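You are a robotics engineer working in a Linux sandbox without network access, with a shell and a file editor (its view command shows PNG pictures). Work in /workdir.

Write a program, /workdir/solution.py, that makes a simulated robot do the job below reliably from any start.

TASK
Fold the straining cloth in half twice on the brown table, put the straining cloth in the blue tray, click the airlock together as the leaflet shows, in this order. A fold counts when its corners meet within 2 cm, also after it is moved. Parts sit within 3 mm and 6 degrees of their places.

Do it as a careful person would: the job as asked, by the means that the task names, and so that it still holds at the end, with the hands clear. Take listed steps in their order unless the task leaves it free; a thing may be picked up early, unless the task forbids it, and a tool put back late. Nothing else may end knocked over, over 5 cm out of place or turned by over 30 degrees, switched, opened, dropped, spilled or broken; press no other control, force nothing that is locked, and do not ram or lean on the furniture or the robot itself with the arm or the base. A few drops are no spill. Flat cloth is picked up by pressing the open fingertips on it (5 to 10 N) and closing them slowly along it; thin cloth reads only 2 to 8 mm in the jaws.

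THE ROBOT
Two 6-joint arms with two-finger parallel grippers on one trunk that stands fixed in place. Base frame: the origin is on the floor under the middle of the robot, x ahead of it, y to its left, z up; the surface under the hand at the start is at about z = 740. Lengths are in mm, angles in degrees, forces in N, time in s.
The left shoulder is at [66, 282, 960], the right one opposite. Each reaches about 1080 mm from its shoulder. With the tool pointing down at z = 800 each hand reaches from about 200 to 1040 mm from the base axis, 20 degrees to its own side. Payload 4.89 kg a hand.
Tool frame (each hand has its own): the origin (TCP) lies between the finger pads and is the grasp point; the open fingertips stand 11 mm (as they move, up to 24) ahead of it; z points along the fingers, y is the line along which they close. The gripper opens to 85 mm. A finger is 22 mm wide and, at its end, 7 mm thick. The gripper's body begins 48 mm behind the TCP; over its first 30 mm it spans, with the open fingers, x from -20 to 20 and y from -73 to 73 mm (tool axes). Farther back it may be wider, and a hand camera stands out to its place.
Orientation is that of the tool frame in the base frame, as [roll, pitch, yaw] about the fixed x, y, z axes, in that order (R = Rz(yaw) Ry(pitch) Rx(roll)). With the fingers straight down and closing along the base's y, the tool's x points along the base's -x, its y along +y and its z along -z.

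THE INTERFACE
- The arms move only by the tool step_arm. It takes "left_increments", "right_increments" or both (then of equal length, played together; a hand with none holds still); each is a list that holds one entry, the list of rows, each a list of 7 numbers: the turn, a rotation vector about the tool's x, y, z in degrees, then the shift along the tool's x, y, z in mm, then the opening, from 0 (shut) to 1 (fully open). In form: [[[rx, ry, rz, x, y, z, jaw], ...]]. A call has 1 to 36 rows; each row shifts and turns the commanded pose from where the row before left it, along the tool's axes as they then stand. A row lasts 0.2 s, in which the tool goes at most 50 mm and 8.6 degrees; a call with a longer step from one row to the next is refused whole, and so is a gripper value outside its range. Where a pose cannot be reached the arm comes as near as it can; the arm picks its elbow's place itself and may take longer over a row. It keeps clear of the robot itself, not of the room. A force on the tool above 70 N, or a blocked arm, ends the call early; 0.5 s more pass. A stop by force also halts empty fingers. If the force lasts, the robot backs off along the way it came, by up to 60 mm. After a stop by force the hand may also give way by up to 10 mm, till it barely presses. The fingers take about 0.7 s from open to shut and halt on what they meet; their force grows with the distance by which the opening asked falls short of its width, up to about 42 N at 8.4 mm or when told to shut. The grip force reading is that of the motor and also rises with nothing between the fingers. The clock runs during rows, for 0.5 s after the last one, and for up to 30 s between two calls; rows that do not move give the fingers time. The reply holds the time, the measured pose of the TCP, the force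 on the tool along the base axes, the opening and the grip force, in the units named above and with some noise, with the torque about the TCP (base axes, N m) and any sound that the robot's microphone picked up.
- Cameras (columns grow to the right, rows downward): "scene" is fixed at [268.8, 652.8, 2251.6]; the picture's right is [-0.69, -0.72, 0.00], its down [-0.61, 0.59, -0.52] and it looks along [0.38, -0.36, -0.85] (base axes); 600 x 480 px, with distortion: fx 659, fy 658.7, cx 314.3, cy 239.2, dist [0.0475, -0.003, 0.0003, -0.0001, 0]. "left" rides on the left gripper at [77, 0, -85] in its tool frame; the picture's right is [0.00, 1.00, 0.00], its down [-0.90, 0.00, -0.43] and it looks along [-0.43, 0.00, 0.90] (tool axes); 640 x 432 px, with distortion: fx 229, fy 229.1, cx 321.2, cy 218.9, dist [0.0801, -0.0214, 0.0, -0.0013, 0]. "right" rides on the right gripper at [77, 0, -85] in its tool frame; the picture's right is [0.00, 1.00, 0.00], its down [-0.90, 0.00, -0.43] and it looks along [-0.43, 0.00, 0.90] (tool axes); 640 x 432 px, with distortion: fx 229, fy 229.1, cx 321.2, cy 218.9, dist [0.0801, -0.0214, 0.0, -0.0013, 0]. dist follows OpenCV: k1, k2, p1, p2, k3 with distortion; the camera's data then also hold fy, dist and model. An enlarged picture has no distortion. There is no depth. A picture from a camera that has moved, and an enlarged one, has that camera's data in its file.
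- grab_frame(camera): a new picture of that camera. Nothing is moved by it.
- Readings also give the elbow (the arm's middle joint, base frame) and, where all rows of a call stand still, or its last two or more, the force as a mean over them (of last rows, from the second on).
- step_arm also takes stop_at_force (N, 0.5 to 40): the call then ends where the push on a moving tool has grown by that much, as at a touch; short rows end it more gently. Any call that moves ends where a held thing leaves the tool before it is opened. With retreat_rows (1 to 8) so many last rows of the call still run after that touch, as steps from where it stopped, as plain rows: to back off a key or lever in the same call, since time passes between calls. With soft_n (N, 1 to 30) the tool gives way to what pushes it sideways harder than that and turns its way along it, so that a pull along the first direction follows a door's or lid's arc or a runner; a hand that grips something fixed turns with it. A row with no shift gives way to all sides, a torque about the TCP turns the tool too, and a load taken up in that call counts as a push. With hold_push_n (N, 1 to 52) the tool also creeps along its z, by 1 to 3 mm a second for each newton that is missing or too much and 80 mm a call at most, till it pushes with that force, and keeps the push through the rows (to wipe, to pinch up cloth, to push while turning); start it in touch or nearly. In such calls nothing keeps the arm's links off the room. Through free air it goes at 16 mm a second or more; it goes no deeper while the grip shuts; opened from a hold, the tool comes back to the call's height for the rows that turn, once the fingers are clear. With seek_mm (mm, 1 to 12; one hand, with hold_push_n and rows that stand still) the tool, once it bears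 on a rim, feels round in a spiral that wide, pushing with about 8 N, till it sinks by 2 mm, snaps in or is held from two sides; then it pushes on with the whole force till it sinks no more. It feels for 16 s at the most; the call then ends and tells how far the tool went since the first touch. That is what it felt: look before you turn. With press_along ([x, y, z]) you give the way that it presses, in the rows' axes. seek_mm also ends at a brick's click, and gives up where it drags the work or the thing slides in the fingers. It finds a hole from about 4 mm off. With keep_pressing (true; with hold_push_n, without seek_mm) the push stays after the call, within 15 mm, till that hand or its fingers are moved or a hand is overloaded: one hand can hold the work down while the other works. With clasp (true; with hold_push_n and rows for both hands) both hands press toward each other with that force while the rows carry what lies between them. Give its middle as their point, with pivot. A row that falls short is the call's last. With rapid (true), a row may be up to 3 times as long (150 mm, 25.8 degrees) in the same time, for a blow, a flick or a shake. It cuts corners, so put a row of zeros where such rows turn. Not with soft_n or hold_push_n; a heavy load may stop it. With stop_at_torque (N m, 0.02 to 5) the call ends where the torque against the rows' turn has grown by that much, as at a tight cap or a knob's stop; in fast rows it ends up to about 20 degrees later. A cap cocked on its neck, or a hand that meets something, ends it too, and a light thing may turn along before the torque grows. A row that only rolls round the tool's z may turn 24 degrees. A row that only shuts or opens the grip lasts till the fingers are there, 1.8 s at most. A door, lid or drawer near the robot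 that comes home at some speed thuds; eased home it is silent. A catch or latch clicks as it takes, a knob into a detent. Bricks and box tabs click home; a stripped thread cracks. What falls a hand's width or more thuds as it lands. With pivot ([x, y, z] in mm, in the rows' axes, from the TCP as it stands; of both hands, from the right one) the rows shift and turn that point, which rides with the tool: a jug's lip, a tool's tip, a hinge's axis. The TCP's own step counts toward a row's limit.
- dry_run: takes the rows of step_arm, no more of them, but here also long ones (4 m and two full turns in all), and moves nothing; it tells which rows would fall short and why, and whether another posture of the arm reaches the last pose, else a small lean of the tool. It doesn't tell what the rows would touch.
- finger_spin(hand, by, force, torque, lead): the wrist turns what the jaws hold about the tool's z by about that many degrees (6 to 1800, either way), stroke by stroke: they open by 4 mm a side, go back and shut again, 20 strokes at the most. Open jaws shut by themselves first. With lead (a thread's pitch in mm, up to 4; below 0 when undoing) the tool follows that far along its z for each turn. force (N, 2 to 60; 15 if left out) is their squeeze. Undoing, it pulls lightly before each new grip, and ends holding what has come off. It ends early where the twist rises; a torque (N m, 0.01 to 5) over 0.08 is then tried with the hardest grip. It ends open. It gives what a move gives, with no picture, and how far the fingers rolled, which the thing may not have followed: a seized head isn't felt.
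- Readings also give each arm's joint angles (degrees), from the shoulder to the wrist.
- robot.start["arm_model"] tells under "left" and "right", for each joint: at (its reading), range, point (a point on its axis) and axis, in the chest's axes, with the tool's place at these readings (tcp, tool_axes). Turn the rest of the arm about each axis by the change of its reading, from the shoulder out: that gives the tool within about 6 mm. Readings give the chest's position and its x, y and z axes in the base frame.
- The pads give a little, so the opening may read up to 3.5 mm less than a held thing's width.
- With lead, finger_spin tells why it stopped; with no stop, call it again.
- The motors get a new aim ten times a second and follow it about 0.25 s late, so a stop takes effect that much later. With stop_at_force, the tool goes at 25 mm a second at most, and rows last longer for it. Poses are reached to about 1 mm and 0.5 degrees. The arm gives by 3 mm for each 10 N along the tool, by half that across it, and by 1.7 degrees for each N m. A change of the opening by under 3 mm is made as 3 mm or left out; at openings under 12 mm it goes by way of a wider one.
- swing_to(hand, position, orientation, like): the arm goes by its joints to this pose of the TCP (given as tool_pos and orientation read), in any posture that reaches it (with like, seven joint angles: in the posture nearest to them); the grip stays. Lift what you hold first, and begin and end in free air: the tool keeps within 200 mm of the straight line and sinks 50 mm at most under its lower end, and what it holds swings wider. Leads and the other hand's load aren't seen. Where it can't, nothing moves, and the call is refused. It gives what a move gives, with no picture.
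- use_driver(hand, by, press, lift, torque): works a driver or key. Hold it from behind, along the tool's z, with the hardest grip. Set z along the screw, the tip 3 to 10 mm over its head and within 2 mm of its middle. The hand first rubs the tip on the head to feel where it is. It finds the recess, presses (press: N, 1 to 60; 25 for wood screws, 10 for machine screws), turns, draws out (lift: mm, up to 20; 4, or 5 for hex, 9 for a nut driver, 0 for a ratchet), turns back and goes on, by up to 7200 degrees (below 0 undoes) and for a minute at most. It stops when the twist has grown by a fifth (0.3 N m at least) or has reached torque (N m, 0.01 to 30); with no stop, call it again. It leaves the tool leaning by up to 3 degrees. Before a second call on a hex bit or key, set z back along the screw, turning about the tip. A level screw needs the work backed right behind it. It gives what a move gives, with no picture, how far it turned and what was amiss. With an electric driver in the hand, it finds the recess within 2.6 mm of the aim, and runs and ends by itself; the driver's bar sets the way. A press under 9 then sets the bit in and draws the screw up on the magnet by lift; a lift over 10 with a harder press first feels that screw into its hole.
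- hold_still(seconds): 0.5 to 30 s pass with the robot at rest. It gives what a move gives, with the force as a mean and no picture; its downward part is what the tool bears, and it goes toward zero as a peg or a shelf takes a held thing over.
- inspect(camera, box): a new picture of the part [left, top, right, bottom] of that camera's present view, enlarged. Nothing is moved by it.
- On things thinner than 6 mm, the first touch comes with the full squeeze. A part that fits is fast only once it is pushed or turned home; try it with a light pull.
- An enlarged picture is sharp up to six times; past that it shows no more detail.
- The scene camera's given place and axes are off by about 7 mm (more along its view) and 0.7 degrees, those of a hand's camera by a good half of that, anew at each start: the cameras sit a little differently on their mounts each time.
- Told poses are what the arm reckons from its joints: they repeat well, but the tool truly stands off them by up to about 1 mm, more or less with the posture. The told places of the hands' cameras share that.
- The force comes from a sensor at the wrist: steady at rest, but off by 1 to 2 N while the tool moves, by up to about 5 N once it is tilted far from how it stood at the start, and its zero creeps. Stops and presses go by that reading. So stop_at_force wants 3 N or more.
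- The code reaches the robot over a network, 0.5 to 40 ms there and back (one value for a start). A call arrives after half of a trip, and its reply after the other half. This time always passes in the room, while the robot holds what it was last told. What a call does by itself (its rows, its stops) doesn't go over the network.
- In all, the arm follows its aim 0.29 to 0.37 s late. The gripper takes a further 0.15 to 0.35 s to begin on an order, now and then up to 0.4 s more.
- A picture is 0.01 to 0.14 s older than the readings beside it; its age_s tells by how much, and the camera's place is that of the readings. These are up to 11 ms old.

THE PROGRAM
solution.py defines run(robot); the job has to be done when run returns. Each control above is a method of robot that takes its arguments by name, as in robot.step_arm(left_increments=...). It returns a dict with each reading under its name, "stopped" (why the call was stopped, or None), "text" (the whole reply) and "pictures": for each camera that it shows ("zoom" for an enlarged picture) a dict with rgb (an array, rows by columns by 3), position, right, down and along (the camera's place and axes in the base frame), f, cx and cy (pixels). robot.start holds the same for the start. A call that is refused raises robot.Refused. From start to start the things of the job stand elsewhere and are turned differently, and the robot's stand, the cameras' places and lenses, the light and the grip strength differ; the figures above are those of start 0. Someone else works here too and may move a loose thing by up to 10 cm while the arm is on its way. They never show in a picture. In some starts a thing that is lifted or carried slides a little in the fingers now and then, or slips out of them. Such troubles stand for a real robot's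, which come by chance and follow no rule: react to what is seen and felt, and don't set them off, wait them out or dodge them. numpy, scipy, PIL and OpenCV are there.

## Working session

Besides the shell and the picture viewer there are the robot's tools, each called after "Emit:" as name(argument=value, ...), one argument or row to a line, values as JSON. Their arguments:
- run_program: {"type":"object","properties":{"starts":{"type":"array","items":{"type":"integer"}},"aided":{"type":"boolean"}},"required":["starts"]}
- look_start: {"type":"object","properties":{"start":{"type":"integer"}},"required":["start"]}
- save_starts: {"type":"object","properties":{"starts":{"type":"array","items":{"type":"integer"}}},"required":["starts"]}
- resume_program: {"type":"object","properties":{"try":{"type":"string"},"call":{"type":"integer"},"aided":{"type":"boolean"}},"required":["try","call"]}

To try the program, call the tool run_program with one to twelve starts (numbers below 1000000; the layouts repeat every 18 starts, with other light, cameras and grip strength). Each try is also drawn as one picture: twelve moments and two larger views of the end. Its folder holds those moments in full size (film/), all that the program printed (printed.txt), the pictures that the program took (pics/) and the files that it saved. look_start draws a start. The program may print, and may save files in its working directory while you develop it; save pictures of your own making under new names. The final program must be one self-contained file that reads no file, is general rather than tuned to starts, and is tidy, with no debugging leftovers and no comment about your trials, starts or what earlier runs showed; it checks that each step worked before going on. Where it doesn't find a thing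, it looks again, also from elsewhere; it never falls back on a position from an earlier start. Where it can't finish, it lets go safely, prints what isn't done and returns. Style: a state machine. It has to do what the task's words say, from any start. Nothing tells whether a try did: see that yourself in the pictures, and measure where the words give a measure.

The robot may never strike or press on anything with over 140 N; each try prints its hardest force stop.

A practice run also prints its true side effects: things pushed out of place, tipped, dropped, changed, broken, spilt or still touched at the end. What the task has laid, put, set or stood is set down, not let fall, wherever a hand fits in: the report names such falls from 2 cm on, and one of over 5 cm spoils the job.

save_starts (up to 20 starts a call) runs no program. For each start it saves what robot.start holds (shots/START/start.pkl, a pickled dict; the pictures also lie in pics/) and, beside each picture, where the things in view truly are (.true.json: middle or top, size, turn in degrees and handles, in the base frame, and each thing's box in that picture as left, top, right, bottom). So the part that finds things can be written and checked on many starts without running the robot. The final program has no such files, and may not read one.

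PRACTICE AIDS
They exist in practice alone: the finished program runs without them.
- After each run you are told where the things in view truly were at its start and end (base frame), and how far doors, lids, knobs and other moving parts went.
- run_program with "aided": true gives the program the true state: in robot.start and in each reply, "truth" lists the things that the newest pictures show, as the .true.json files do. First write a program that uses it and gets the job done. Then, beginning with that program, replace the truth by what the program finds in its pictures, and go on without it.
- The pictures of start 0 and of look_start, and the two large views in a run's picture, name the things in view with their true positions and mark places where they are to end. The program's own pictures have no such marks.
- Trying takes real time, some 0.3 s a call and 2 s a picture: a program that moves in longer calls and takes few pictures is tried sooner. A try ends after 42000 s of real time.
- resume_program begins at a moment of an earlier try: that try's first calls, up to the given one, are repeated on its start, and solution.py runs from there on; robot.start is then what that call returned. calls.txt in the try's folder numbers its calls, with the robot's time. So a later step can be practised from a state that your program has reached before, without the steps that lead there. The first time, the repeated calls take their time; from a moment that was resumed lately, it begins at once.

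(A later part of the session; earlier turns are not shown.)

```bash
cd /workdir && ls && wc -l src/*.py && cat src/p1_core.py
```

```text
__pycache__
build.sh
dev
pics
runs
shots
solution.py
src
start0
  285 src/p1_core.py
  298 src/p2_vision.py
  797 src/p3_job.py
 1380 total
"""Fold the straining cloth twice, lay it in the blue tray, then click the airlock together on the jar.

Lengths are in mm, angles in degrees, places in the robot's base frame.
"""
from collections import Counter, namedtuple
from contextlib import suppress

import cv2
import numpy as np
from scipy.ndimage import gaussian_filter1d
from scipy.optimize import least_squares
from scipy.spatial.transform import Rotation

HANDS = ('left', 'right')
SIDE = {'left': 1, 'right': -1}
TABLE = 740.0                      # height of the table's top
OPEN = 85.0                        # widest opening of the jaws
TIP = 24.0                         # the shut fingertips stand this far ahead of the TCP
CAMERA_BACK, CAMERA_UP = 77.0, 109.0   # a hand's camera, from the shut fingertips
ARM_AXIS = {'left': np.array([60.0, 420.0, 960.0]), 'right': np.array([60.0, -420.0, 960.0])}


class Trouble(Exception):
    """A step did not go as planned."""


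# ---------------------------------------------------------------- geometry

def vec(*values):
    return np.hstack(values).astype(float)


def norm(v):
    return float(np.linalg.norm(v))


def unit(v):
    return v / max(norm(v), 1e-9)


def toward(angle):
    return vec(np.cos(np.radians(angle)), np.sin(np.radians(angle)))


def heading(v):
    return float(np.degrees(np.arctan2(v[1], v[0])))


def left_of(v):
    return vec(-v[1], v[0])


def wrap(angle, period=360):
    return (angle + period / 2) % period - period / 2


def turned(v, angle):
    return toward(angle) * v[0] + toward(angle + 90) * v[1]


def spin(rotvec):
    return Rotation.from_rotvec(rotvec, degrees=True).as_matrix()


def bearing(hand, place):
    """Heading from the hand's shoulder to a place."""
    return heading(np.asarray(place)[:2] - ARM_AXIS[hand][:2])


def tip_short(opening):
    """How far the fingertips draw back from their shut place as the jaws open."""
    return 13 * (opening / OPEN) ** 2.6


class Pose:
    """A hand's pose: the place of its shut fingertips, its yaw (the camera rides behind that heading),
    the lean of its fingers from straight down (a level vector) and its opening (None: as it is)."""

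    def __init__(self, tip, yaw=0.0, lean=(0, 0), jaw=None):
        self.tip, self.yaw, self.lean, self.jaw = vec(*tip), yaw, vec(*lean), jaw

    @property
    def axes(self):
        return spin([self.lean[1], -self.lean[0], 0]) @ spin([0, 0, self.yaw]) @ np.diag([-1.0, 1.0, -1.0])

    @property
    def tcp(self):
        return self.tip - TIP * self.axes[:, 2]

    def but(self, **changes):
        return Pose(**{**vars(self), **changes})

    def moved(self, *shift):
        return self.but(tip=self.tip + vec(*shift))

    def at_height(self, z):
        return self.but(tip=vec(self.tip[:2], z))

    def standing(self, z):
        """The pose at the height that puts the lowest corner of the fingertips at z."""
        return self.at_height(z + abs(self.axes[2]) @ (11, self.jaw / 2 + 7, -tip_short(self.jaw)))

    def hull(self):
        """Points on the outside of the fingers, the gripper's body and the camera."""
        boxes = ((11, self.jaw / 2 + 8, 0), (20, 45 + self.jaw / 3, -70), (36, 36, -100))
        points = [(a * x, b * y, z) for x, y, z in boxes for a in (-1, 0, 1) for b in (-1, 0, 1)]
        points += [(x, y, -88) for x in (60, 80, 100) for y in (-25, 0, 25)]
        return self.tip + np.array(points) @ self.axes.T

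    def blend(self, other, share):
        def mix(a, b):
            return a + share * (b - a)
        return Pose(mix(self.tip, other.tip), mix(self.yaw, other.yaw), mix(self.lean, other.lean), other.jaw)


def reachable(hand, pose):
    """Whether the upper arm and forearm span the distance to the wrist, with the wrist's roll in range."""
    along = pose.axes[:, 2]
    wrist = pose.tcp - 242 * along - ARM_AXIS[hand]
    out = vec(toward(heading(wrist) + SIDE[hand] * np.degrees(np.arcsin(133 / max(norm(wrist[:2]), 133)))), 0)
    joint = wrist - 100 * unit(np.cross(along, vec(left_of(out), 0)))
    return np.hypot(joint @ out, joint[2]) < 804 and abs(pose.yaw - bearing(hand, pose.tip)) < 162


def in_reach(hand, pose, way=None):
    """The pose, with the fingers leaned outward (or along way) just as far as the arm needs to get there."""
    way = toward(bearing(hand, pose.tip)) if way is None else way
    for extra in range(0, 72, 2):
        leaned = pose.but(lean=pose.lean + extra * way)
        if norm(leaned.lean) <= 63 and reachable(hand, leaned):
            return leaned
    raise Trouble(f'the {hand} hand cannot reach {np.round(pose.tip)}')


# ---------------------------------------------------------------- the arms

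class Arms:
    """Moves the hands through poses and keeps their latest readings."""

    def __init__(self, robot):
        self.robot = robot
        self.reading = robot.start
        self.jaw = {hand: min(OPEN, self.width(hand)) for hand in HANDS}
        self.heard = ''

    def note(self, reply):
        self.reading = {**self.reading, **reply}
        self.heard += ''.join(line for line in reply['text'].splitlines() if line.startswith('heard'))
        return reply

    def width(self, hand):
        return self.reading[hand + '_width']

    def force(self, hand):
        return vec(*self.reading[hand + '_contact_force'])

    def pose(self, hand):
        axes = Rotation.from_euler('xyz', self.reading[hand + '_orientation'], degrees=True).as_matrix()
        tip = vec(*self.reading[hand + '_tool_pos']) + TIP * axes[:, 2]
        lean = unit(axes[:2, 2]) * np.degrees(np.arctan2(norm(axes[:2, 2]), -axes[2, 2]))
        yaw = heading(-spin([-lean[1], lean[0], 0]) @ axes[:, 0])
        return Pose(tip, bearing(hand, tip) + wrap(yaw - bearing(hand, tip)), lean)

    def play(self, rows, **options):
        """Send rows for one or both hands; gives why they were stopped, or None."""
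        for first in range(0, len(next(iter(rows.values()))), 36):
            part = {hand: [[float(v) for v in row] for row in each[first:first + 36]] for hand, each in rows.items()}
            reply = self.note(self.robot.step_arm(**{hand + '_increments': [each] for hand, each in part.items()},
                                                  **options))
            self.jaw.update({hand: each[-1][6] * OPEN for hand, each in part.items()})
            if reply['stopped']:
                return reply['stopped']
        return None

    def rows_through(self, ways, step, turn=8):
        """Rows that take the hands through their poses in step with each other."""
        now = {hand: self.pose(hand) for hand in ways}
        jaw = dict(self.jaw)
        rows = {hand: [] for hand in ways}
        for leg in range(max(map(len, ways.values()))):
            goal = {hand: way[min(leg, len(way) - 1)] for hand, way in ways.items()}
            count = int(np.ceil(max(max(norm(goal[h].tip - now[h].tip) / step, norm(goal[h].tcp - now[h].tcp) / step,
                                        np.hypot(goal[h].yaw - now[h].yaw, norm(goal[h].lean - now[h].lean)) / turn, 1)
                                    for h in ways)))
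            for hand in ways:
                jaw[hand] = jaw[hand] if goal[hand].jaw is None else goal[hand].jaw
                path = [now[hand].blend(goal[hand], k / count) for k in range(count + 1)]
                for a, b in zip(path, path[1:]):
                    rotation = Rotation.from_matrix(a.axes.T @ b.axes).as_rotvec(degrees=True)
                    rows[hand].append([*rotation, *(a.axes.T @ (b.tcp - a.tcp)), jaw[hand] / OPEN])
            now = goal
        return rows

    def move(self, ways, step=45, **options):
        """Take each hand through its list of poses, and make sure that it got there."""
        stopped = self.play(self.rows_through(ways, step), **options)
        for hand, way in ways.items():
            miss = self.pose(hand).tip - way[-1].tip
            if norm(miss[:2] if 'hold_push_n' in options else miss) > 9:
                raise Trouble(f'the {hand} hand stopped short of {np.round(way[-1].tip)}: {stopped}')

    def go(self, hand, *poses, **options):
        self.move({hand: poses}, **options)

    def can_move(self, ways):
        """Whether the arms could take these poses without falling short or meeting each other."""
        rows = self.rows_through(ways, step=2000, turn=180)
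        reply = self.robot.dry_run(**{hand + '_increments': [np.array(each).tolist()] for hand, each in rows.items()})
        return 'every row' in reply['text']

    def touch(self, ways, force=4, step=3):
        """Move gently until a hand meets something; tells whether one did."""
        return self.play(self.rows_through(ways, step), stop_at_force=force) is not None

    def grip(self, hands, *openings, **options):
        """Stand still and take the jaws through these openings, one row each."""
        return self.play({hand: [[0, 0, 0, 0, 0, 0, w / OPEN] for w in openings] for hand in hands}, **options)

    def press(self, hand, force, openings, **options):
        """Push straight down with that force, whichever way the fingers lean, for a row at each opening."""
        down = [float(v) for v in self.pose(hand).axes.T @ [0, 0, -1]]
        return self.grip([hand], *openings, hold_push_n=force, press_along=down, **options)

    def settle(self):
        self.note(self.robot.hold_still(seconds=0.5))


# ---------------------------------------------------------------- the hand cameras

class View:
    """An undistorted picture from a hand's camera; error is how the camera truly sits off its told mount."""

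    def __init__(self, picture, tool_axes, error):
        self.picture, self.tool_axes = picture, tool_axes
        self.rgb = np.asarray(picture['rgb'])
        self.focal, self.middle = picture['f'], vec(picture['cx'], picture['cy'])
        self.position = vec(*picture['position']) + tool_axes @ error[:3]
        self.axes = spin(tool_axes @ error[3:]) @ np.array([picture[k] for k in ('right', 'down', 'along')], float).T

    def pixels(self, points):
        local = (np.asarray(points, float) - self.position) @ self.axes
        return self.focal * local[..., :2] / np.maximum(local[..., 2:], 1) + self.middle

    def shadow(self, points, z):
        """Where points appear to lie if they are taken to be at height z."""
        rays = np.asarray(points, float) - self.position
        return self.position[:2] + rays[..., :2] * (z - self.position[2]) / np.minimum(rays[..., 2:], -1)


class Camera:
    """The camera on one hand."""

    def __init__(self, arms, hand):
        self.arms, self.hand = arms, hand
        self.error = np.zeros(6)
        self.frame, pose = arms.robot.start['pictures'][hand], arms.pose(hand)
        self.mount = {k: pose.axes.T @ (vec(*self.frame[k]) - (pose.tip if k == 'position' else 0))
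                      for k in ('position', 'right', 'down', 'along')}

    def look(self, low, high, z):
        """An enlarged view of the level rectangle between two corners."""
        self.arms.settle()
        pose = self.arms.pose(self.hand)
        told = {k: pose.axes @ v + (pose.tip if k == 'position' else 0) for k, v in self.mount.items()}
        whole = View({**self.frame, **told}, pose.axes, self.error)
        corners = whole.pixels([[x, y, z] for x in (low[0], high[0]) for y in (low[1], high[1])])
        size = vec(*whole.rgb.shape[1::-1])
        first = np.clip(corners.min(0) - 6, 0, size - 40)
        last = np.clip(corners.max(0) + 6, first + 40, size)
        reply = self.arms.note(self.arms.robot.inspect(camera=self.hand, box=[int(v) for v in (*first, *last)]))
        return View(reply['pictures']['zoom'], pose.axes, self.error)

    def look_at(self, place, radius):
        return self.look(place[:2] - radius, place[:2] + radius, place[2])

    def hover(self, place, height, yaw=None):
        """A pose that has the camera that high over a place, or as nearly over it as the arm reaches."""
        out = bearing(self.hand, place)
        yaw = out if yaw is None else yaw
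        for back in range(0, 400, 10):
            pose = Pose(place + vec(CAMERA_BACK * toward(yaw) - back * toward(out), height - CAMERA_UP), yaw,
                        min(back / 4, 16) * toward(out))
            if reachable(self.hand, pose):
                return pose
        raise Trouble(f'the {self.hand} hand cannot look at {np.round(place)}')
```

```bash
cd /workdir && cat src/p2_vision.py
```

```text
# ---------------------------------------------------------------- finding things

CLOTH = 334.0                      # side of the cloth
TRAY, TRAY_RIM = 230.0, TABLE + 22
JAR_RADIUS, LID_RADIUS, GROMMET_RADIUS, LID_TOP = 52.0, 46.0, 11.0, TABLE + 127
BLOCK_RADIUS, BLOCK_TOP = 43.0, TABLE + 24
CHAMBER_RADIUS, CHAMBER_TOP = 17.0, TABLE + 76
BELL_RADIUS, BELL_HEIGHT = 10.0, 32.0
CAP_RADIUS, CAP_HEIGHT = 19.5, 16.0


def disc(radius):
    reach = np.arange(-int(radius), int(radius) + 1)
    return (np.hypot(*np.meshgrid(reach, reach)) <= radius).astype(np.uint8)


def cylinder(centre, radius, top, foot=TABLE):
    return np.array([vec(centre + radius * toward(a), z) for a in range(0, 360, 15) for z in (foot, top)])


class Plan:
    """A view redrawn as from straight above for things at height z; columns run along x, rows along y."""

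    def __init__(self, view, low, high, z, step=1.0):
        self.view, self.low, self.z, self.step = view, vec(*low), z, step
        self.x, self.y = np.meshgrid(np.arange(low[0], high[0], step), np.arange(low[1], high[1], step))
        pixels = view.pixels(np.dstack([self.x, self.y, np.full_like(self.x, z)])).astype(np.float32)
        self.seen = ((pixels > 1) & (pixels < vec(*view.rgb.shape[1::-1]) - 2)).all(2)
        rgb = cv2.GaussianBlur(view.rgb.astype(np.float32), (0, 0), 1)
        rgb = cv2.remap(rgb, pixels[..., 0], pixels[..., 1], cv2.INTER_LINEAR, borderMode=cv2.BORDER_REPLICATE)
        self.red, self.green, self.blue = np.log(rgb + 4).transpose(2, 0, 1)
        # Warmth hardly changes between sun and shade. It is 0 for the wood, about -0.2 for white and beige things.
        self.warmth = self.red - 1.5 * self.green + 0.5 * self.blue
        coolness = self.blue - self.red
        brownish = self.seen & (coolness < -0.25)
        if brownish.any():
            self.warmth -= np.percentile(self.warmth[brownish], 75, method='nearest')
            coolness -= np.median(coolness[brownish & (abs(self.warmth) < 0.05)])
        self.warmth[(rgb[..., 0] > 248) & (rgb[..., 1] < 224) & (rgb[..., 1] > 140)] = 0   # wood, its red overexposed
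        self.bluish = self.seen & (coolness > 0.8)
        self.pale = self.seen & (self.warmth < -0.12) & ~self.bluish

    @classmethod
    def around(cls, view, place, radius, step=0.5):
        return cls(view, place[:2] - radius, place[:2] + radius, place[2], step)

    def place(self, cells):
        return self.low + self.step * np.asarray(cells, float)

    def peak(self, image):
        return self.place(np.unravel_index(image.argmax(), image.shape)[::-1])

    def sample(self, image, places):
        cells = ((places - self.low) / self.step).astype(np.float32)
        return cv2.remap(image.astype(np.float32), cells[..., 0], cells[..., 1], cv2.INTER_LINEAR,
                         borderMode=cv2.BORDER_REPLICATE)

    def mean_within(self, image, radius, hole=0):
        kernel = disc(radius / self.step).astype(np.float32)
        if hole:
            inner = disc(hole / self.step)
            kernel -= np.pad(inner, (len(kernel) - len(inner)) // 2)
        return cv2.filter2D(image.astype(np.float32), -1, kernel / kernel.sum())

    def hidden_by(self, solids):
        mask = np.zeros(self.x.shape, np.uint8)
        for points in solids:
            cells = np.clip((self.view.shadow(points, self.z) - self.low) / self.step, -1e4, 1e4)
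            cv2.fillConvexPoly(mask, cv2.convexHull(cells.astype(np.int32)), 1)
        return mask > 0

    def outlines(self, mask, grain=2):
        """Outlines of the patches in a mask, largest first; gaps and specks finer than grain are dropped."""
        kernel = disc(grain / self.step)
        mask = cv2.morphologyEx(cv2.morphologyEx(mask.astype(np.uint8), cv2.MORPH_CLOSE, kernel), cv2.MORPH_OPEN, kernel)
        found = cv2.findContours(mask, cv2.RETR_EXTERNAL, cv2.CHAIN_APPROX_NONE)[0]
        return sorted((self.place(c[:, 0]).astype(np.float32) for c in found if len(c) > 12), key=area, reverse=True)

    def circle(self, image, centre, radius, slack):
        """The middle of a circle of about that radius at which the image falls off outward, or None."""
        rays = np.array([toward(a) for a in range(0, 360, 4)])
        for slack in (slack, 2.5):
            radii = np.arange(radius - slack, radius + slack, 0.25)
            profiles = self.sample(image, centre + rays[:, None] * radii[:, None])
            rim = centre + rays * radii[gaussian_filter1d(profiles, 3, axis=1, order=1).argmin(1)][:, None]
            fit = least_squares(lambda c: np.linalg.norm(rim - c[:2], axis=1) - c[2], vec(centre, radius),
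                                loss='cauchy', f_scale=0.5)
            centre, found = fit.x[:2], fit.x[2]
            radius = float(np.clip(found, 0.85 * radius, 1.15 * radius))
        return centre if np.mean(abs(fit.fun) < 0.8) > 0.55 and found == radius else None


def area(outline):
    return cv2.contourArea(np.float32(outline))


def centroid(outline):
    moments = cv2.moments(np.float32(outline))
    return vec(moments['m10'], moments['m01']) / max(moments['m00'], 1e-9)


def bounding_box(outline):
    """Middle, heading of the longer side, length and width."""
    middle, sides, angle = cv2.minAreaRect(np.float32(outline))
    return vec(*middle), wrap(angle if sides[0] > sides[1] else angle + 90, 180), max(sides), min(sides)


def find_table_edge(view, low, high):
    """The x of the table's front edge: the strongest change of colour that runs all along y."""
    plan = Plan(view, low, high, TABLE, 0.5)
    hue = plan.red - 2 * plan.green + plan.blue
    change = sum(weight * abs(gaussian_filter1d(gaussian_filter1d(image, 8, axis=0), 2, axis=1, order=1))
                 for weight, image in ((2, hue), (1, plan.green)))
    change = np.minimum(change, 0.12).mean(0) * (plan.seen.mean(0) > 0.9)
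    return float(plan.x[0, change.argmax()]) if change.max() > 2.5 * np.median(change[-80:]) else None


def find_tray(view, low, high):
    """The tray's middle and its heading (within 45 degrees of x)."""
    plan = Plan(view, low, high, TRAY_RIM)
    patches = plan.outlines(plan.bluish)
    for count in range(1, min(len(patches), 3) + 1):   # the cloth may cut the blue into several patches
        middle, angle, length, width = bounding_box(np.vstack(patches[:count]))
        if abs(length - TRAY) < 18 and abs(width - TRAY) < 18:
            return middle, wrap(angle, 90)
    return None


def find_cap(view, low, high, z=TABLE + CAP_HEIGHT / 2):
    """The red patch of the cap's size that has wood all round it."""
    plan = Plan(view, low, high, z, 0.5)
    for outline in plan.outlines(plan.seen & (plan.warmth > 0.4)):
        middle, _, length, width = bounding_box(outline)
        ring = centroid(outline) + (length / 2 + 6) * np.array([[toward(a) for a in range(0, 360, 10)]])
        if 33 < width < 46 and length < 62 and plan.sample(plan.pale, ring).mean() < 0.6:
            return centroid(outline)
    return None


def find_bell(view, low, high):
    """The light patch that best matches the outline of the upright bell."""
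    plan = Plan(view, low, high, TABLE + BELL_HEIGHT / 2, 0.5)
    matches = []
    for outline in plan.outlines(plan.pale):
        if not 200 < area(outline) < 1600:
            continue
        middle = centroid(outline)
        model = cv2.convexHull(np.float32(view.shadow(cylinder(middle, BELL_RADIUS, TABLE + BELL_HEIGHT), plan.z)))[:, 0]
        shift = middle - centroid(model)
        shared = cv2.intersectConvexConvex(np.float32(model + shift), cv2.convexHull(outline))[0]
        ring = middle + 1.6 * (outline[None] - middle)
        if plan.sample(plan.blue, middle[None, None])[0, 0] > np.median(plan.sample(plan.blue, ring)) + 0.25:
            matches.append((shared / max(area(model), area(cv2.convexHull(outline))), middle + shift))
    score, place = max(matches, key=lambda match: match[0], default=(0, None))
    return place if score > 0.6 else None


def find_jar(view, low, high, bare):
    """The middle of the jar's round pale lid; while that is bare, the middle of its dark grommet."""
    plan = Plan(view, low, high, LID_TOP)
    plain = plan.pale & (abs(plan.blue - cv2.medianBlur(plan.blue, 5)) < 0.1)
    face = plan.mean_within(plain, LID_RADIUS - 4, 26)
    spot = plan.mean_within(plan.red, 18, 12) - plan.mean_within(plan.red, 11)
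    rim = np.clip(plan.mean_within(plan.blue, LID_RADIUS - 1, LID_RADIUS - 6)
                  - plan.mean_within(plan.blue, LID_RADIUS + 6, LID_RADIUS + 1), 0, 1)
    score = np.where(face > 0.8, rim + 0.5 * np.clip(spot, 0, 1), 0)
    if score.max() < 0.3:
        return None
    guess = plan.peak(np.where(score > score.max() - 0.3, spot, 0) if bare else score)
    close = Plan.around(view, vec(guess, LID_TOP), LID_RADIUS + 12)
    return close.circle(-close.red, guess, GROMMET_RADIUS, 4) if bare else close.circle(close.blue, guess, LID_RADIUS, 5)


def find_block(view, low, high, solids):
    """The middle of the block in which the chamber stands."""
    plan = Plan(view, low, high, BLOCK_TOP)
    yellow = plan.green - plan.blue
    tan = plan.seen & (plan.warmth < -0.06) & (yellow > np.median(yellow[plan.seen]) + 0.06)
    free = ~plan.hidden_by(solids)
    score = np.where(plan.mean_within((tan | plan.pale) & free, 27) > 0.8,
                     plan.mean_within(tan & free, 31) - plan.mean_within((tan | plan.pale) & free, 62, 46), 0)
    if score.max() < 0.15:
        return None
    return plan.place(np.argwhere(score > score.max() - 0.05).mean(0)[::-1])


def find_chamber(view, place):
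    """The middle of the chamber's rim, seen from straight above it against the yellowish block."""
    plan = Plan.around(view, vec(place, CHAMBER_TOP), 50)
    clear = plan.blue - plan.green
    score = plan.mean_within(clear, CHAMBER_RADIUS, 9) - plan.mean_within(clear, CHAMBER_RADIUS + 5, CHAMBER_RADIUS + 1)
    score[np.hypot(plan.x - place[0], plan.y - place[1]) > 25] = 0
    return plan.circle(clear, plan.peak(score), CHAMBER_RADIUS, 3) if score.max() > 0.08 else None


def filled_share(view, place, radius, foot, top):
    """How much of the outline that an upright part would have there shows something other than wood."""
    plan = Plan.around(view, vec(place, (foot + top) / 2), 75, 1)
    inside = plan.hidden_by([cylinder(place, radius - 3, top - 2, foot + 2)]) & plan.seen
    return np.mean(abs(plan.warmth[inside]) > 0.07)


def mount_error(sightings, z):
    """How a camera sits off its told mount, from where one thing at height z appeared in several views.
    Gives the error and the largest disagreement that is left."""
    def misses(unknown):
        views = [View(view.picture, view.tool_axes, unknown[:6]) for view, _ in sightings]
        rays = [view.axes.T @ (vec(place, z) - view.position) for view, place in sightings]
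        return np.ravel([new.shadow(new.position + new.axes @ ray, z) - unknown[6:] for new, ray in zip(views, rays)])

    spread = vec(3, 3, 3, 0.3, 0.3, 0.3)
    fit = least_squares(lambda unknown: vec(misses(unknown) / 0.3, unknown[:6] / spread),
                        vec(np.zeros(6), sightings[-1][1]))
    return fit.x[:6], abs(misses(fit.x)).max()


# ---------------------------------------------------------------- the cloth's outline

class Edge:
    """A stretch of the outline between two of its corners, named as seen from outside the cloth."""

    def __init__(self, outline, i, j):
        self.left, self.right = outline.corner(i), outline.corner(j)
        self.middle, self.length = (self.left + self.right) / 2, norm(self.right - self.left)
        self.inward = left_of(unit(self.right - self.left))
        offsets = (outline.stretch(i, j) - self.left) @ self.inward
        self.clean = abs(offsets).max() < 16 and all(abs(outline.turn[k] - 88) < 26 for k in (i, j))
        squareness = sum(0.5 * min(outline.sharp[k], 75) - 0.6 * abs(outline.turn[k] - 90) for k in (i, j))
        # How much it looks like one of the cloth's own edges; those facing the robot were drawn out last.
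        self.merit = min(self.length, 315) - 1.5 * max(0, -offsets.min() - 8) + squareness + 45 * self.inward[0]


class Outline:
    """The cloth's outline, counterclockwise, a point for each mm."""

    def __init__(self, points):
        points = points if cv2.contourArea(points, True) > 0 else points[::-1]
        points = gaussian_filter1d(points.astype(float), 1.5, axis=0, mode='wrap')
        run = np.r_[0, np.cumsum(np.linalg.norm(np.diff(points, axis=0), axis=1))]
        self.points = np.stack([np.interp(np.arange(run[-1]), run, points[:, k]) for k in (0, 1)], -1)
        self.cover = area(self.points) / CLOTH ** 2
        self.turn, self.sharp = self.bend(28), self.bend(9)
        pointed = self.turn + 0.5 * self.sharp
        self.corners = [i for i in np.flatnonzero(self.turn > 38)
                        if pointed[i] >= pointed.take(range(i - 22, i + 23), mode='wrap').max()]

    def bend(self, span):
        before, after = (sign * (np.roll(self.points, -sign * span, 0) - self.points) @ [1, 1j] for sign in (-1, 1))
        return np.angle(after * before.conj(), deg=True)

    def stretch(self, i, j):
        return self.points.take(range(i, i + (j - i) % len(self.points) + 1), axis=0, mode='wrap')

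    def corner(self, i):
        """Where the two sides at a corner meet."""
        sides = [self.stretch(i - 32, i - 6), self.stretch(i + 6, i + 32)]
        normals = np.array([np.linalg.svd(side - side.mean(0))[2][1] for side in sides])
        meet = np.linalg.lstsq(normals, [n @ side.mean(0) for n, side in zip(normals, sides)], rcond=None)[0]
        return meet if norm(meet - self.points[i]) < 7 else self.points[i]

    def outermost(self, way):
        """The corner that lies farthest along a direction."""
        return self.corner(int(np.argmax(self.points @ way)))

    def edges(self, shortest=140):
        pairs = [(i, j) for i in self.corners for j in self.corners
                 if shortest < norm(self.points[i] - self.points[j]) < CLOTH + 22
                 and (j - i) % len(self.points) < 0.55 * len(self.points)]
        return sorted((Edge(self, i, j) for i, j in pairs), key=lambda edge: -edge.merit)

    def front(self):
        """The best edge of those that face the robot, or None."""
        return next((edge for edge in self.edges() if edge.inward[0] > 0.75), None)

    def is_oblong(self, length, width):
        sides = bounding_box(self.points)[2:]
        return area(self.points) > 0.86 * sides[0] * sides[1] and abs(vec(sides) - (length, width)).max() < 27

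    def depth(self, place):
        return cv2.pointPolygonTest(np.float32(self.points), (float(place[0]), float(place[1])), True)

    def pinch_spot(self, corner, across, opening):
        """The place nearest to a corner at which both open fingertips stand on the cloth."""
        feet = [a * (opening / 2 + 4) * across + b * left_of(across) for a in (-1, 1) for b in (-7, 7)]
        steps = sorted((vec(a, b) for a in range(-90, 91, 3) for b in range(-90, 91, 3)), key=norm)
        for spot in corner + np.array(steps):
            if self.depth(spot) > 8 and all(self.depth(spot + foot) >= 5 for foot in feet):
                return spot
        return centroid(self.points)


def find_cloth(view, low, high, solids=(), least=6000, z=TABLE + 2):
    """The outline of the largest beige patch."""
    plan = Plan(view, low, high, z)
    beige = plan.pale & (plan.warmth > -0.42) & ~plan.hidden_by(solids)
    return next((Outline(outline) for outline in plan.outlines(beige)[:1] if area(outline) > least), None)
```

```bash
cd /workdir && sed -n 1,420p src/p3_job.py
```

```text
# ---------------------------------------------------------------- at the table

TRAVEL = TABLE + 215               # fingertips at this height pass over everything
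REST = {'left': Pose((640, 330, 990), -20), 'right': Pose((640, -400, 990), 0)}
# Each hand's share of the table, and the places from which its camera looks over it.
REGION = {'left': ((560, -20), (1120, 480)), 'right': ((560, -620), (1180, 110))}
LOOKOUTS = {'left': ((770, 230, 1105), (690, 100, 1060), (820, 340, 1060)),
            'right': ((820, -260, 1105), (780, -80, 1060), (860, -440, 1060))}


class Bench:
    """What is known of the table, and how the hands look for things and get about."""

    def __init__(self, robot):
        self.arms = Arms(robot)
        self.camera = {hand: Camera(self.arms, hand) for hand in HANDS}
        self.place = {}            # where each thing was last seen

    def travel(self, height=TRAVEL, **goals):
        """Take hands up, across and down to their goals."""
        def above(hand, pose):
            return in_reach(hand, pose.at_height(max(pose.tip[2], height)))

        ways = {hand: [above(hand, self.arms.pose(hand)), above(hand, goal), goal] for hand, goal in goals.items()}
        if any(norm(self.arms.pose(hand).tip - goal.tip) + abs(self.arms.pose(hand).yaw - goal.yaw) > 3
               or goal.jaw not in (None, self.arms.jaw[hand]) for hand, goal in goals.items()):
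            self.arms.move(ways)

    def use(self, hand, goal):
        """Take one hand to a goal, with the other out of its way."""
        self.travel(**{other: REST[other] for other in HANDS if other != hand})
        self.travel(**{hand: goal})

    def search(self, hand, name, find, back=0):
        """Look over a hand's share of the table from one lookout after another, until find gives something."""
        for lookout in LOOKOUTS[hand]:
            self.use(hand, in_reach(hand, Pose(lookout).moved(-back, 0, 0)))
            found = find(self.camera[hand].look(*REGION[hand], TABLE), *REGION[hand])
            if found is not None:
                return found
        raise Trouble(f'the {name} is not to be seen')

    def look_down(self, hand, place, height, radius, find, turn=0, aside=(0, 0)):
        """Look at a place from above, with the hand turned that far; gives the view and what find makes of it."""
        self.use(hand, self.camera[hand].hover(place + vec(aside, 0), height, bearing(hand, place) + turn))
        view = self.camera[hand].look_at(place, radius)
        return view, find(view, place[:2] - radius, place[:2] + radius)

    def locate(self, hand, name, z, radius, find, height=220):
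        """Where a thing is now, seen from close by. Someone may have moved it since it was last seen."""
        for reach, turn in ((0, 0), (115, 0), (0, 0), (115, 45), (0, 45), (115, -45), (0, -45)):
            place = vec(self.place[name], z)
            found = self.look_down(hand, place, height, radius + reach, find, turn)[1]
            if found is not None:
                self.place[name] = found
                if not reach and norm(found - place[:2]) < 20:
                    return found
        raise Trouble(f'the {name} is not where it was')

    def calibrate(self, hand, name, z, radius, find, height):
        """Find how a camera sits on its hand by looking at one thing from several heights and sides."""
        self.camera[hand].error = np.zeros(6)
        place = vec(self.place[name], z)
        sightings = [self.look_down(hand, place, height + up, radius, find, SIDE[hand] * turn, aside)
                     for up, turn, aside in ((120, 0, (-60, -130 * SIDE[hand])), (180, 0, (0, 0)),
                                             (0, -90, (0, 0)), (0, 0, (0, 0)), (0, 90, (0, 0)))]
        sightings = [sighting for sighting in sightings if sighting[1] is not None]
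        if len(sightings) < 4:
            raise Trouble(f'the {name} was lost from sight')
        error, disagreement = mount_error(sightings, z)
        if disagreement > 1.5:
            raise Trouble(f'the views of the {name} disagree')
        self.camera[hand].error = error

    def locate_edge(self):
        for y in (-30, 60, -120):
            edge = self.look_down('right', vec(600, y, TABLE), 330, 80, find_table_edge, -bearing('right', (600, y)))[1]
            if edge is not None:
                return edge
        raise Trouble("the table's edge is not to be seen")

    def locate_tray(self):
        return self.search('right', 'tray', find_tray, back=55)

    def locate_jar(self, bare):
        return self.locate('left', 'jar', LID_TOP, 75, lambda *scene: find_jar(*scene, bare), 215)

    def locate_chamber(self):
        def find(view, low, high):
            block = find_block(view, low, high, self.solids('jar'))
            close = block is not None and norm(block - (low + high) / 2) < 20
            return find_chamber(view, block) if close else block

        return self.locate('left', 'chamber', CHAMBER_TOP, 85, find, 240)

    def obstacles(self, *names):
        shapes = {'jar': [(JAR_RADIUS, LID_TOP)], 'chamber': [(BLOCK_RADIUS, BLOCK_TOP), (CHAMBER_RADIUS, CHAMBER_TOP)],
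                  'bell': [(BELL_RADIUS, TABLE + BELL_HEIGHT)]}
        return [(self.place[name], radius, top) for name in names for radius, top in shapes[name]]

    def solids(self, *names):
        return [cylinder(centre, radius + 5, top + 2) for centre, radius, top in self.obstacles(*names)]

    def clearance(self, pose, *names):
        """How far a hand in that pose stays from these things."""
        points = pose.hull()
        return min(np.maximum(np.linalg.norm(points[:, :2] - centre, axis=1) - radius, points[:, 2] - top).min()
                   for centre, radius, top in self.obstacles(*names))


# ---------------------------------------------------------------- handling the cloth

BITE = 19.0                        # how much of an overhanging edge goes between the fingers
INSET = 16.0                       # how far from a corner the middle of the fingers takes it
HELD = 0.8                         # the jaws read more than this with cloth between them
FOUR_LAYERS = 2.3                  # and more than this with the twice folded cloth


class ClothWork:
    """Ways of moving the cloth. It is laid out along a line that runs away from the robot."""

    def __init__(self, bench, edge):
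        self.bench, self.arms, self.edge = bench, bench.arms, edge
        self.hold = {}             # for each hand that has the cloth: its y and its yaw

    @property
    def limit(self):
        """The cloth has to stay to the right of this y."""
        return min(self.bench.place['jar'][1] - JAR_RADIUS - 15, self.bench.place['chamber'][1] - BLOCK_RADIUS)

    @property
    def line(self):
        return float(np.clip(self.limit - 190, -150, -70))

    @property
    def half_span(self):
        return (self.hold['left'][0] - self.hold['right'][0]) / 2

    def see(self):
        """The cloth's outline."""
        low, high = (self.edge - 25, -400), (1010, 170)
        for x, aside in ((775, -60), (720, 10), (820, -150)):
            self.bench.travel(left=REST['left'], right=Pose((x, self.line + aside, 1076), jaw=OPEN))
            view = self.bench.camera['right'].look(low, high, TABLE)
            outline = find_cloth(view, low, high, self.bench.solids('jar', 'chamber', 'bell'))
            if outline:
                return outline
        raise Trouble('the cloth is not to be seen')

    def see_corners(self):
        """The left and right corners of the end that lies near the table's edge, while the other is held up."""
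        corners = []
        for hand, (y, _) in self.hold.items():
            low, high = (self.edge + 2, y - 80), (self.edge + 95, y + 70)
            view = self.bench.camera[hand].look(low, high, TABLE)
            outline = find_cloth(view, low, high, self.bench.solids('jar', 'chamber'), least=600)
            if not outline:
                raise Trouble("the cloth's lower end is not to be seen")
            corners.append(outline.outermost(vec(-1, SIDE[hand])))
        return corners

    def check_hold(self):
        for hand in self.hold:
            if self.arms.width(hand) < HELD:
                raise Trouble(f'the {hand} hand has no cloth')

    def carry(self, *stations, step=35):
        """Take the cloth through stations: the way from the table's edge, the height and the fingers' forward lean."""
        self.arms.move({hand: [in_reach(hand, Pose((self.edge + x, y, TABLE + z), yaw, (lean, 0)), toward(0))
                               for x, z, lean in stations] for hand, (y, yaw) in self.hold.items()}, step=step)

    def release(self, opening, *shifts):
        """Open the jaws a little and wipe the fingers out of the cloth."""
        hands, self.hold = list(self.hold), {}
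        self.arms.grip(hands, opening)
        self.arms.move({hand: [in_reach(hand, self.arms.pose(hand).moved(x, 0, z), toward(0)) for x, z in shifts]
                        for hand in hands}, step=10)

    def draw_on(self, end):
        """Draw the hanging cloth onto the table over its edge, which strokes it flat, and let go."""
        self.carry((-50, 70, 0), (-5, 28, 0), (end - 90, 22, 0), (end - 25, 14, 0), (end, 7, 0))
        self.release(22, (22, 1), (22, 45))

    def pull_taut(self):
        """Part the hands until the cloth that hangs between them is straight."""
        poses = {hand: self.arms.pose(hand) for hand in HANDS}
        slack = min(80, 180 - norm(poses['left'].tip - poses['right'].tip) / 2)
        self.arms.touch({hand: [pose.moved(0, SIDE[hand] * slack, 0)] for hand, pose in poses.items()}, 3, step=4)
        self.centre_hold(norm(self.arms.pose('left').tip - self.arms.pose('right').tip) / 2 - 6)
        self.carry((-50, poses['left'].tip[2] - TABLE, 0))

    def centre_hold(self, half):
        """Centre the hands on the line, as far as that keeps the left one and its camera off the jar."""
        middle = min(self.line, self.limit - half - (40 if self.hold['left'][1] > 0 else 100))
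        self.hold = {hand: (middle + SIDE[hand] * half, yaw) for hand, (_, yaw) in self.hold.items()}

    def pinch_pose(self, hand, outline, corner, other, yaw, opening):
        """A pose for a pinch as near to a corner as the jar and the chamber allow, or None."""
        for inset in range(0, 91, 15):
            spot = outline.pinch_spot(corner + inset * unit(other - corner), toward(yaw + 90), opening)
            pose = Pose(vec(spot, TABLE + 20), yaw, jaw=opening)
            if not any(reachable(hand, pose.but(lean=lean * toward(bearing(hand, spot)))) for lean in (0, 10, 20)):
                return None
            pose = in_reach(hand, pose).standing(TABLE + 2.5)
            if self.bench.clearance(pose, 'jar', 'chamber') > 10:
                return pose
        return None

    def plan_pinch(self, outline, edges, opening):
        """Poses that pinch both ends of the first of these edges that the hands can take, closing across it."""
        for edge in edges:
            for left, right in ((edge.left, edge.right), (edge.right, edge.left)):
                facing = heading(left_of(right - left))
                for sides in ((90, 90), (-90, 90), (90, -90))[edge.length < 220:2 + (edge.length > 300)]:
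                    poses = {hand: self.pinch_pose(hand, outline, corner, other, facing + side, opening)
                             for hand, corner, other, side in zip(HANDS, (left, right), (right, left), sides)}
                    if abs(facing) < 115 and all(poses.values()) and self.arms.can_move(
                            {hand: [in_reach(hand, pose.at_height(TRAVEL)), pose] for hand, pose in poses.items()}):
                        return poses
        raise Trouble('no edge of the cloth is within reach')

    def pinch(self, poses):
        """Press the open fingertips on the cloth and close them slowly along it."""
        self.bench.travel(**{hand: pose.moved(0, 0, 50) for hand, pose in poses.items()})
        self.arms.move({hand: [pose.moved(0, 0, z) for z in (20, 7, 0)] for hand, pose in poses.items()})
        for hand, pose in poses.items():
            self.arms.press(hand, 7, [pose.jaw, *np.linspace(pose.jaw, 12, int(pose.jaw - 7) // 5), 0, 0, 0, 0])
        self.arms.move({hand: [self.arms.pose(hand).moved(0, 0, 28)] for hand in poses}, step=15)
        if min(map(self.arms.width, poses)) < HELD:
            self.arms.move({hand: [pose.moved(0, 0, 6)] for hand, pose in poses.items()}, step=15)
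            raise Trouble('a pinch came up empty')

    def hang(self, height):
        """Lift the pinched cloth and bring it round till it hangs before the table's edge."""
        poses = {hand: self.arms.pose(hand) for hand in HANDS}
        span = (poses['left'].tip - poses['right'].tip)[:2]
        start, turn, half = poses['right'].tip[:2] + span / 2, wrap(90 - heading(span)), norm(span) / 2 - 2
        self.hold = {hand: (pose.tip[1], 90 * np.sign(pose.yaw + turn)) for hand, pose in poses.items()}
        self.centre_hold(half)
        goal = vec(self.edge - 50, self.hold['right'][0] + half)

        def pose_at(hand, gone, turned_by, raised):
            tip = start + gone * (goal - start) + SIDE[hand] * half * unit(turned(span, turned_by * turn))
            yaw = poses[hand].yaw + turned_by * (self.hold[hand][1] - poses[hand].yaw)
            return in_reach(hand, Pose(vec(tip, TABLE + raised * height), yaw))

        stages = ((0, 0, 0.45), (0.15, 0.25, 0.75), (0.3, 0.5, 0.85), (0.45, 0.75, 0.92), (0.6, 1, 1), (1, 1, 1))
        self.arms.move({hand: [pose_at(hand, *stage) for stage in stages] for hand in HANDS})

    def slide(self, spots, yaw, opening, layers, pivot, track):
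        """Press open hands on the cloth and move it as one piece: the pivot goes through places, with turns."""
        def poses_at(place, turn):
            return {hand: in_reach(hand, Pose(vec(place + turned(spot - pivot, turn), TABLE), yaw + turn, jaw=opening))
                    .standing(TABLE + layers + 1) for hand, spot in spots.items()}

        poses = poses_at(pivot, 0)
        self.bench.travel(**{**REST, **{hand: pose.moved(0, 0, 25) for hand, pose in poses.items()}})
        self.arms.move({hand: [pose.moved(0, 0, 7), pose] for hand, pose in poses.items()})
        self.arms.grip(spots, *[opening] * 4, hold_push_n=4)
        sunk = {hand: self.arms.pose(hand).tip[2] - pose.tip[2] for hand, pose in poses.items()}
        self.arms.move({hand: [poses_at(*stage)[hand].moved(0, 0, sunk[hand]) for stage in track] for hand in spots},
                       step=14, hold_push_n=4)
        self.arms.move({hand: [self.arms.pose(hand).moved(*shift) for shift in ((0, 0, 20), (-20, 0, 110))]
                        for hand in spots}, step=25)

    def tow(self, spots, middle, inward, y, opening, layers, overhang=BITE + 2):
        """Slide the cloth till the side with that middle stands out over the table's edge, centred on y."""
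        way, turn = vec(self.edge - overhang, y) - middle, -heading(inward)
        track = [(middle + share * way, share * turn) for share in (0.25, 0.5, 0.75, 1)]
        self.slide(spots, heading(inward), opening, layers, middle, track)

    def take_overhang(self, hold, layers):
        """Scoop up the side that droops over the table's edge with the lower fingers, and take it by its faces."""
        def lower_tip_at(y, yaw, x, z, jaw, lean=62):
            pose = Pose((self.edge + x, y, TABLE + z), yaw, (lean, 0), jaw)
            return pose.moved(*(jaw / 2 * np.insert(toward(lean), 1, 0) + tip_short(jaw) * pose.axes[:, 2]))

        def approach(hand, y, yaw):
            return [Pose((self.edge - 25, y + 25 * SIDE[hand], TABLE + 150), yaw, jaw=64),
                    Pose((self.edge - 60, y + 12 * SIDE[hand], TABLE + 90), yaw, (35, 0), 64),
                    lower_tip_at(y, yaw, -68, -27, 64, 58), lower_tip_at(y, yaw, -30, -27, 64)]

        def scoop(y, yaw):
            stations = ((-14, -27, 64), (-4, -26, 64), (-8, -14, 54), (-9, -4, 42), (-4, -1, 28))
            return [lower_tip_at(y, yaw, *station) for station in stations] + [
                Pose((self.edge - 3, y, TABLE + 2 + layers / 2), yaw, (62, 0), 14)]

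        ways = {hand: approach(hand, *each) for hand, each in hold.items()}
        self.bench.travel(TABLE + 150, **{hand: way[0] for hand, way in ways.items()})
        self.arms.move({hand: way[1:] for hand, way in ways.items()})
        self.arms.move({hand: scoop(*each) for hand, each in hold.items()}, step=4)
        self.arms.grip(hold, 0)
        for hand in 2 * list(hold):
            if self.arms.width(hand) > 4 + layers:     # the edge stands across the jaws: tilt it up and close again
                self.arms.grip([hand], 26)
                self.arms.go(hand, self.arms.pose(hand).moved(-3, 0, 5), step=3)
                self.arms.grip([hand], 0)
        if not all(HELD < self.arms.width(hand) < 4 + layers for hand in hold):
            self.arms.grip(hold, 64)
            self.arms.move({hand: way[::-1] for hand, way in ways.items()})
            raise Trouble('the overhanging side was not taken flat')
        self.hold = hold

    def take_front(self, middle, inward, width, layers, y):
        """Tow the cloth to the table's edge and take both ends of the side that faces the robot."""
        if width > 0.75 * CLOTH:
            spots = {hand: middle + 48 * inward + SIDE[hand] * (width / 2 - 50) * left_of(inward) for hand in HANDS}
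            self.tow(spots, middle, inward, y, 56, layers)
            self.take_overhang({hand: (y + SIDE[hand] * (width / 2 - INSET), 90) for hand in HANDS}, layers)
        else:                      # room for one hand on the cloth; side by side, the cameras have to point apart
            self.tow({'right': middle + 48 * inward}, middle, inward, y, OPEN, layers)
            self.take_overhang({hand: (y + SIDE[hand] * (width / 2 - INSET), -90 * SIDE[hand]) for hand in HANDS}, layers)

    def hang_front(self):
        """Lift the held side till the cloth hangs before the table."""
        self.carry((-4, 30, 58), (-10, 120, 40), (-35, 260, 15), (-50, CLOTH + 20, 0), step=45)
        self.check_hold()

    def drape(self):
        """Draw the lower half onto the table and bring the held half back over it; gives the lower corners."""
        self.carry((-50, 80, 0), (-5, 32, 0), (165, 35, 0), (CLOTH - BITE, 85, 0))
        # Coming back low keeps the bend beyond the middle; the last pull rolls it into its place.
        self.carry((270, 108, 0), (210, 118, 8), (170, 106, 18), (138, 84, 28), step=25)
        self.check_hold()
        return self.see_corners()

    def lay_end(self, middle, inward, stations):
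        """Bring the held side down till its middle lies there; stations are the way in from it, height and lean."""
        aside = self.half_span * left_of(inward)
        self.arms.move({hand: [in_reach(hand, Pose(vec(middle + SIDE[hand] * aside + x * inward, TABLE + z), yaw,
                                                   (lean, 0)), toward(0))
                               for x, z, lean in stations] for hand, (_, yaw) in self.hold.items()}, step=15)

    def close_fold(self, middle, inward, layers):
        """Lay the held end on the lower one and draw the fingers out from under it."""
        self.lay_end(middle, inward, ((BITE + 54, 60, 38), (BITE + 28, 38, 46), (BITE + 11, 22, 50),
                                      (BITE + 5 - layers, 13 + layers, 50)))
        self.release(14 + layers, (-42, 4), (-60, 56))

    def put_down(self):
        """Lay down the cloth from wherever the hands have it."""
        if self.hold:
            self.arms.move({hand: [in_reach(hand, pose.at_height(max(pose.tip[2], TABLE + 200)))]
                            for hand in self.hold for pose in [self.arms.pose(hand)]})
            self.carry((-50, 340, 0))
            self.draw_on(290)


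# ---------------------------------------------------------------- handling the airlock's parts

# top: of the part as it stands ready; bite: how far under its top the fingertips hold it;
# seated: its top once it is home; entry: how far it goes in; pressed_at: the opening that presses it home
Part = namedtuple('Part', 'name radius top bite seated entry pressed_at find')
CHAMBER = Part('chamber', CHAMBER_RADIUS, CHAMBER_TOP, 33, LID_TOP + 52, 17, 20, None)
BELL = Part('bell', BELL_RADIUS, TABLE + BELL_HEIGHT, 9, LID_TOP + 55, 29, 0, find_bell)
CAP = Part('cap', CAP_RADIUS, TABLE + CAP_HEIGHT, 11, LID_TOP + 61, 7, 0, find_cap)
FARTHEST = 1058.0                  # beyond this from its arm's axis, a hand cannot lift a part off the table


def astride(place, z, yaw, lean, jaw):
    """A pose with a finger on each side of an upright part, their lowest corner at z; they lean along the yaw."""
    return Pose(vec(place + 0.2 * lean * toward(yaw), z), yaw, lean * toward(yaw), jaw).standing(z)


def lean_for(hand, place, z):
    """The least outward lean with which a hand gets astride a place, up to that height."""
    for lean in range(0, 50, 2):
        if reachable(hand, astride(place, z, bearing(hand, place), lean, 20)):
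            return lean
    raise Trouble(f'the {hand} hand cannot reach {np.round(place)}')


class PartWork:
    """Ways of moving the airlock's parts."""

    def __init__(self, bench):
        self.bench, self.arms = bench, bench.arms
        self.grasp = None          # the hand that holds a part, the part, and the pose in which it took it

    def locate(self, hand, part):
        if part is CHAMBER:
            return self.bench.locate_chamber()
        return self.bench.locate(hand, part.name, part.top, 50, part.find, 230)

    def holding(self):
        if self.grasp and self.arms.width(self.grasp[0]) < 2 * self.grasp[1].radius - 3:
            self.grasp = None
        return self.grasp is not None

    def take(self, hand, part, pose):
        """Make sure that a part is still under the fingers, close on it and lift it clear."""
        wide = pose.but(jaw=2 * part.radius + 22)
        self.bench.travel(part.top + 45, **{hand: in_reach(hand, wide.moved(0, 0, part.top + 12 - pose.tip[2]))})
        place, foot = self.bench.place[part.name], BLOCK_TOP if part is CHAMBER else TABLE
        view = self.bench.camera[hand].look_at(vec(place, (foot + part.top) / 2), 75)
        if filled_share(view, place, part.radius, foot, part.top) < 0.8:
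            raise Trouble(f'the {part.name} has been moved')
        if self.arms.touch({hand: [wide]}, 5, step=5):
            raise Trouble(f'the fingers met something on their way to the {part.name}')
        self.arms.grip([hand], 2 * part.radius - 5.5)
        if abs(self.arms.width(hand) - 2 * part.radius) > 2.5:
            self.arms.grip([hand], wide.jaw)
            raise Trouble(f'the {part.name} was missed')
        self.grasp = hand, part, pose.but(jaw=None)
        self.arms.go(hand, in_reach(hand, self.grasp[2].moved(0, 0, 40)), step=10)

    def set_down(self, pose):
        """Lower the held part till it stands, and let go."""
        hand, part, _ = self.grasp
        pose = pose.but(jaw=None)
        self.arms.go(hand, pose.moved(0, 0, 12), step=15)
        self.arms.touch({hand: [pose.moved(0, 0, -1.5)]}, 3)
        self.let_go()

    def let_go(self):
        (hand, part, _), self.grasp = self.grasp, None
        self.arms.grip([hand], 2 * part.radius + 16)
        self.arms.go(hand, in_reach(hand, self.arms.pose(hand).moved(0, 0, 45)), step=15)
```

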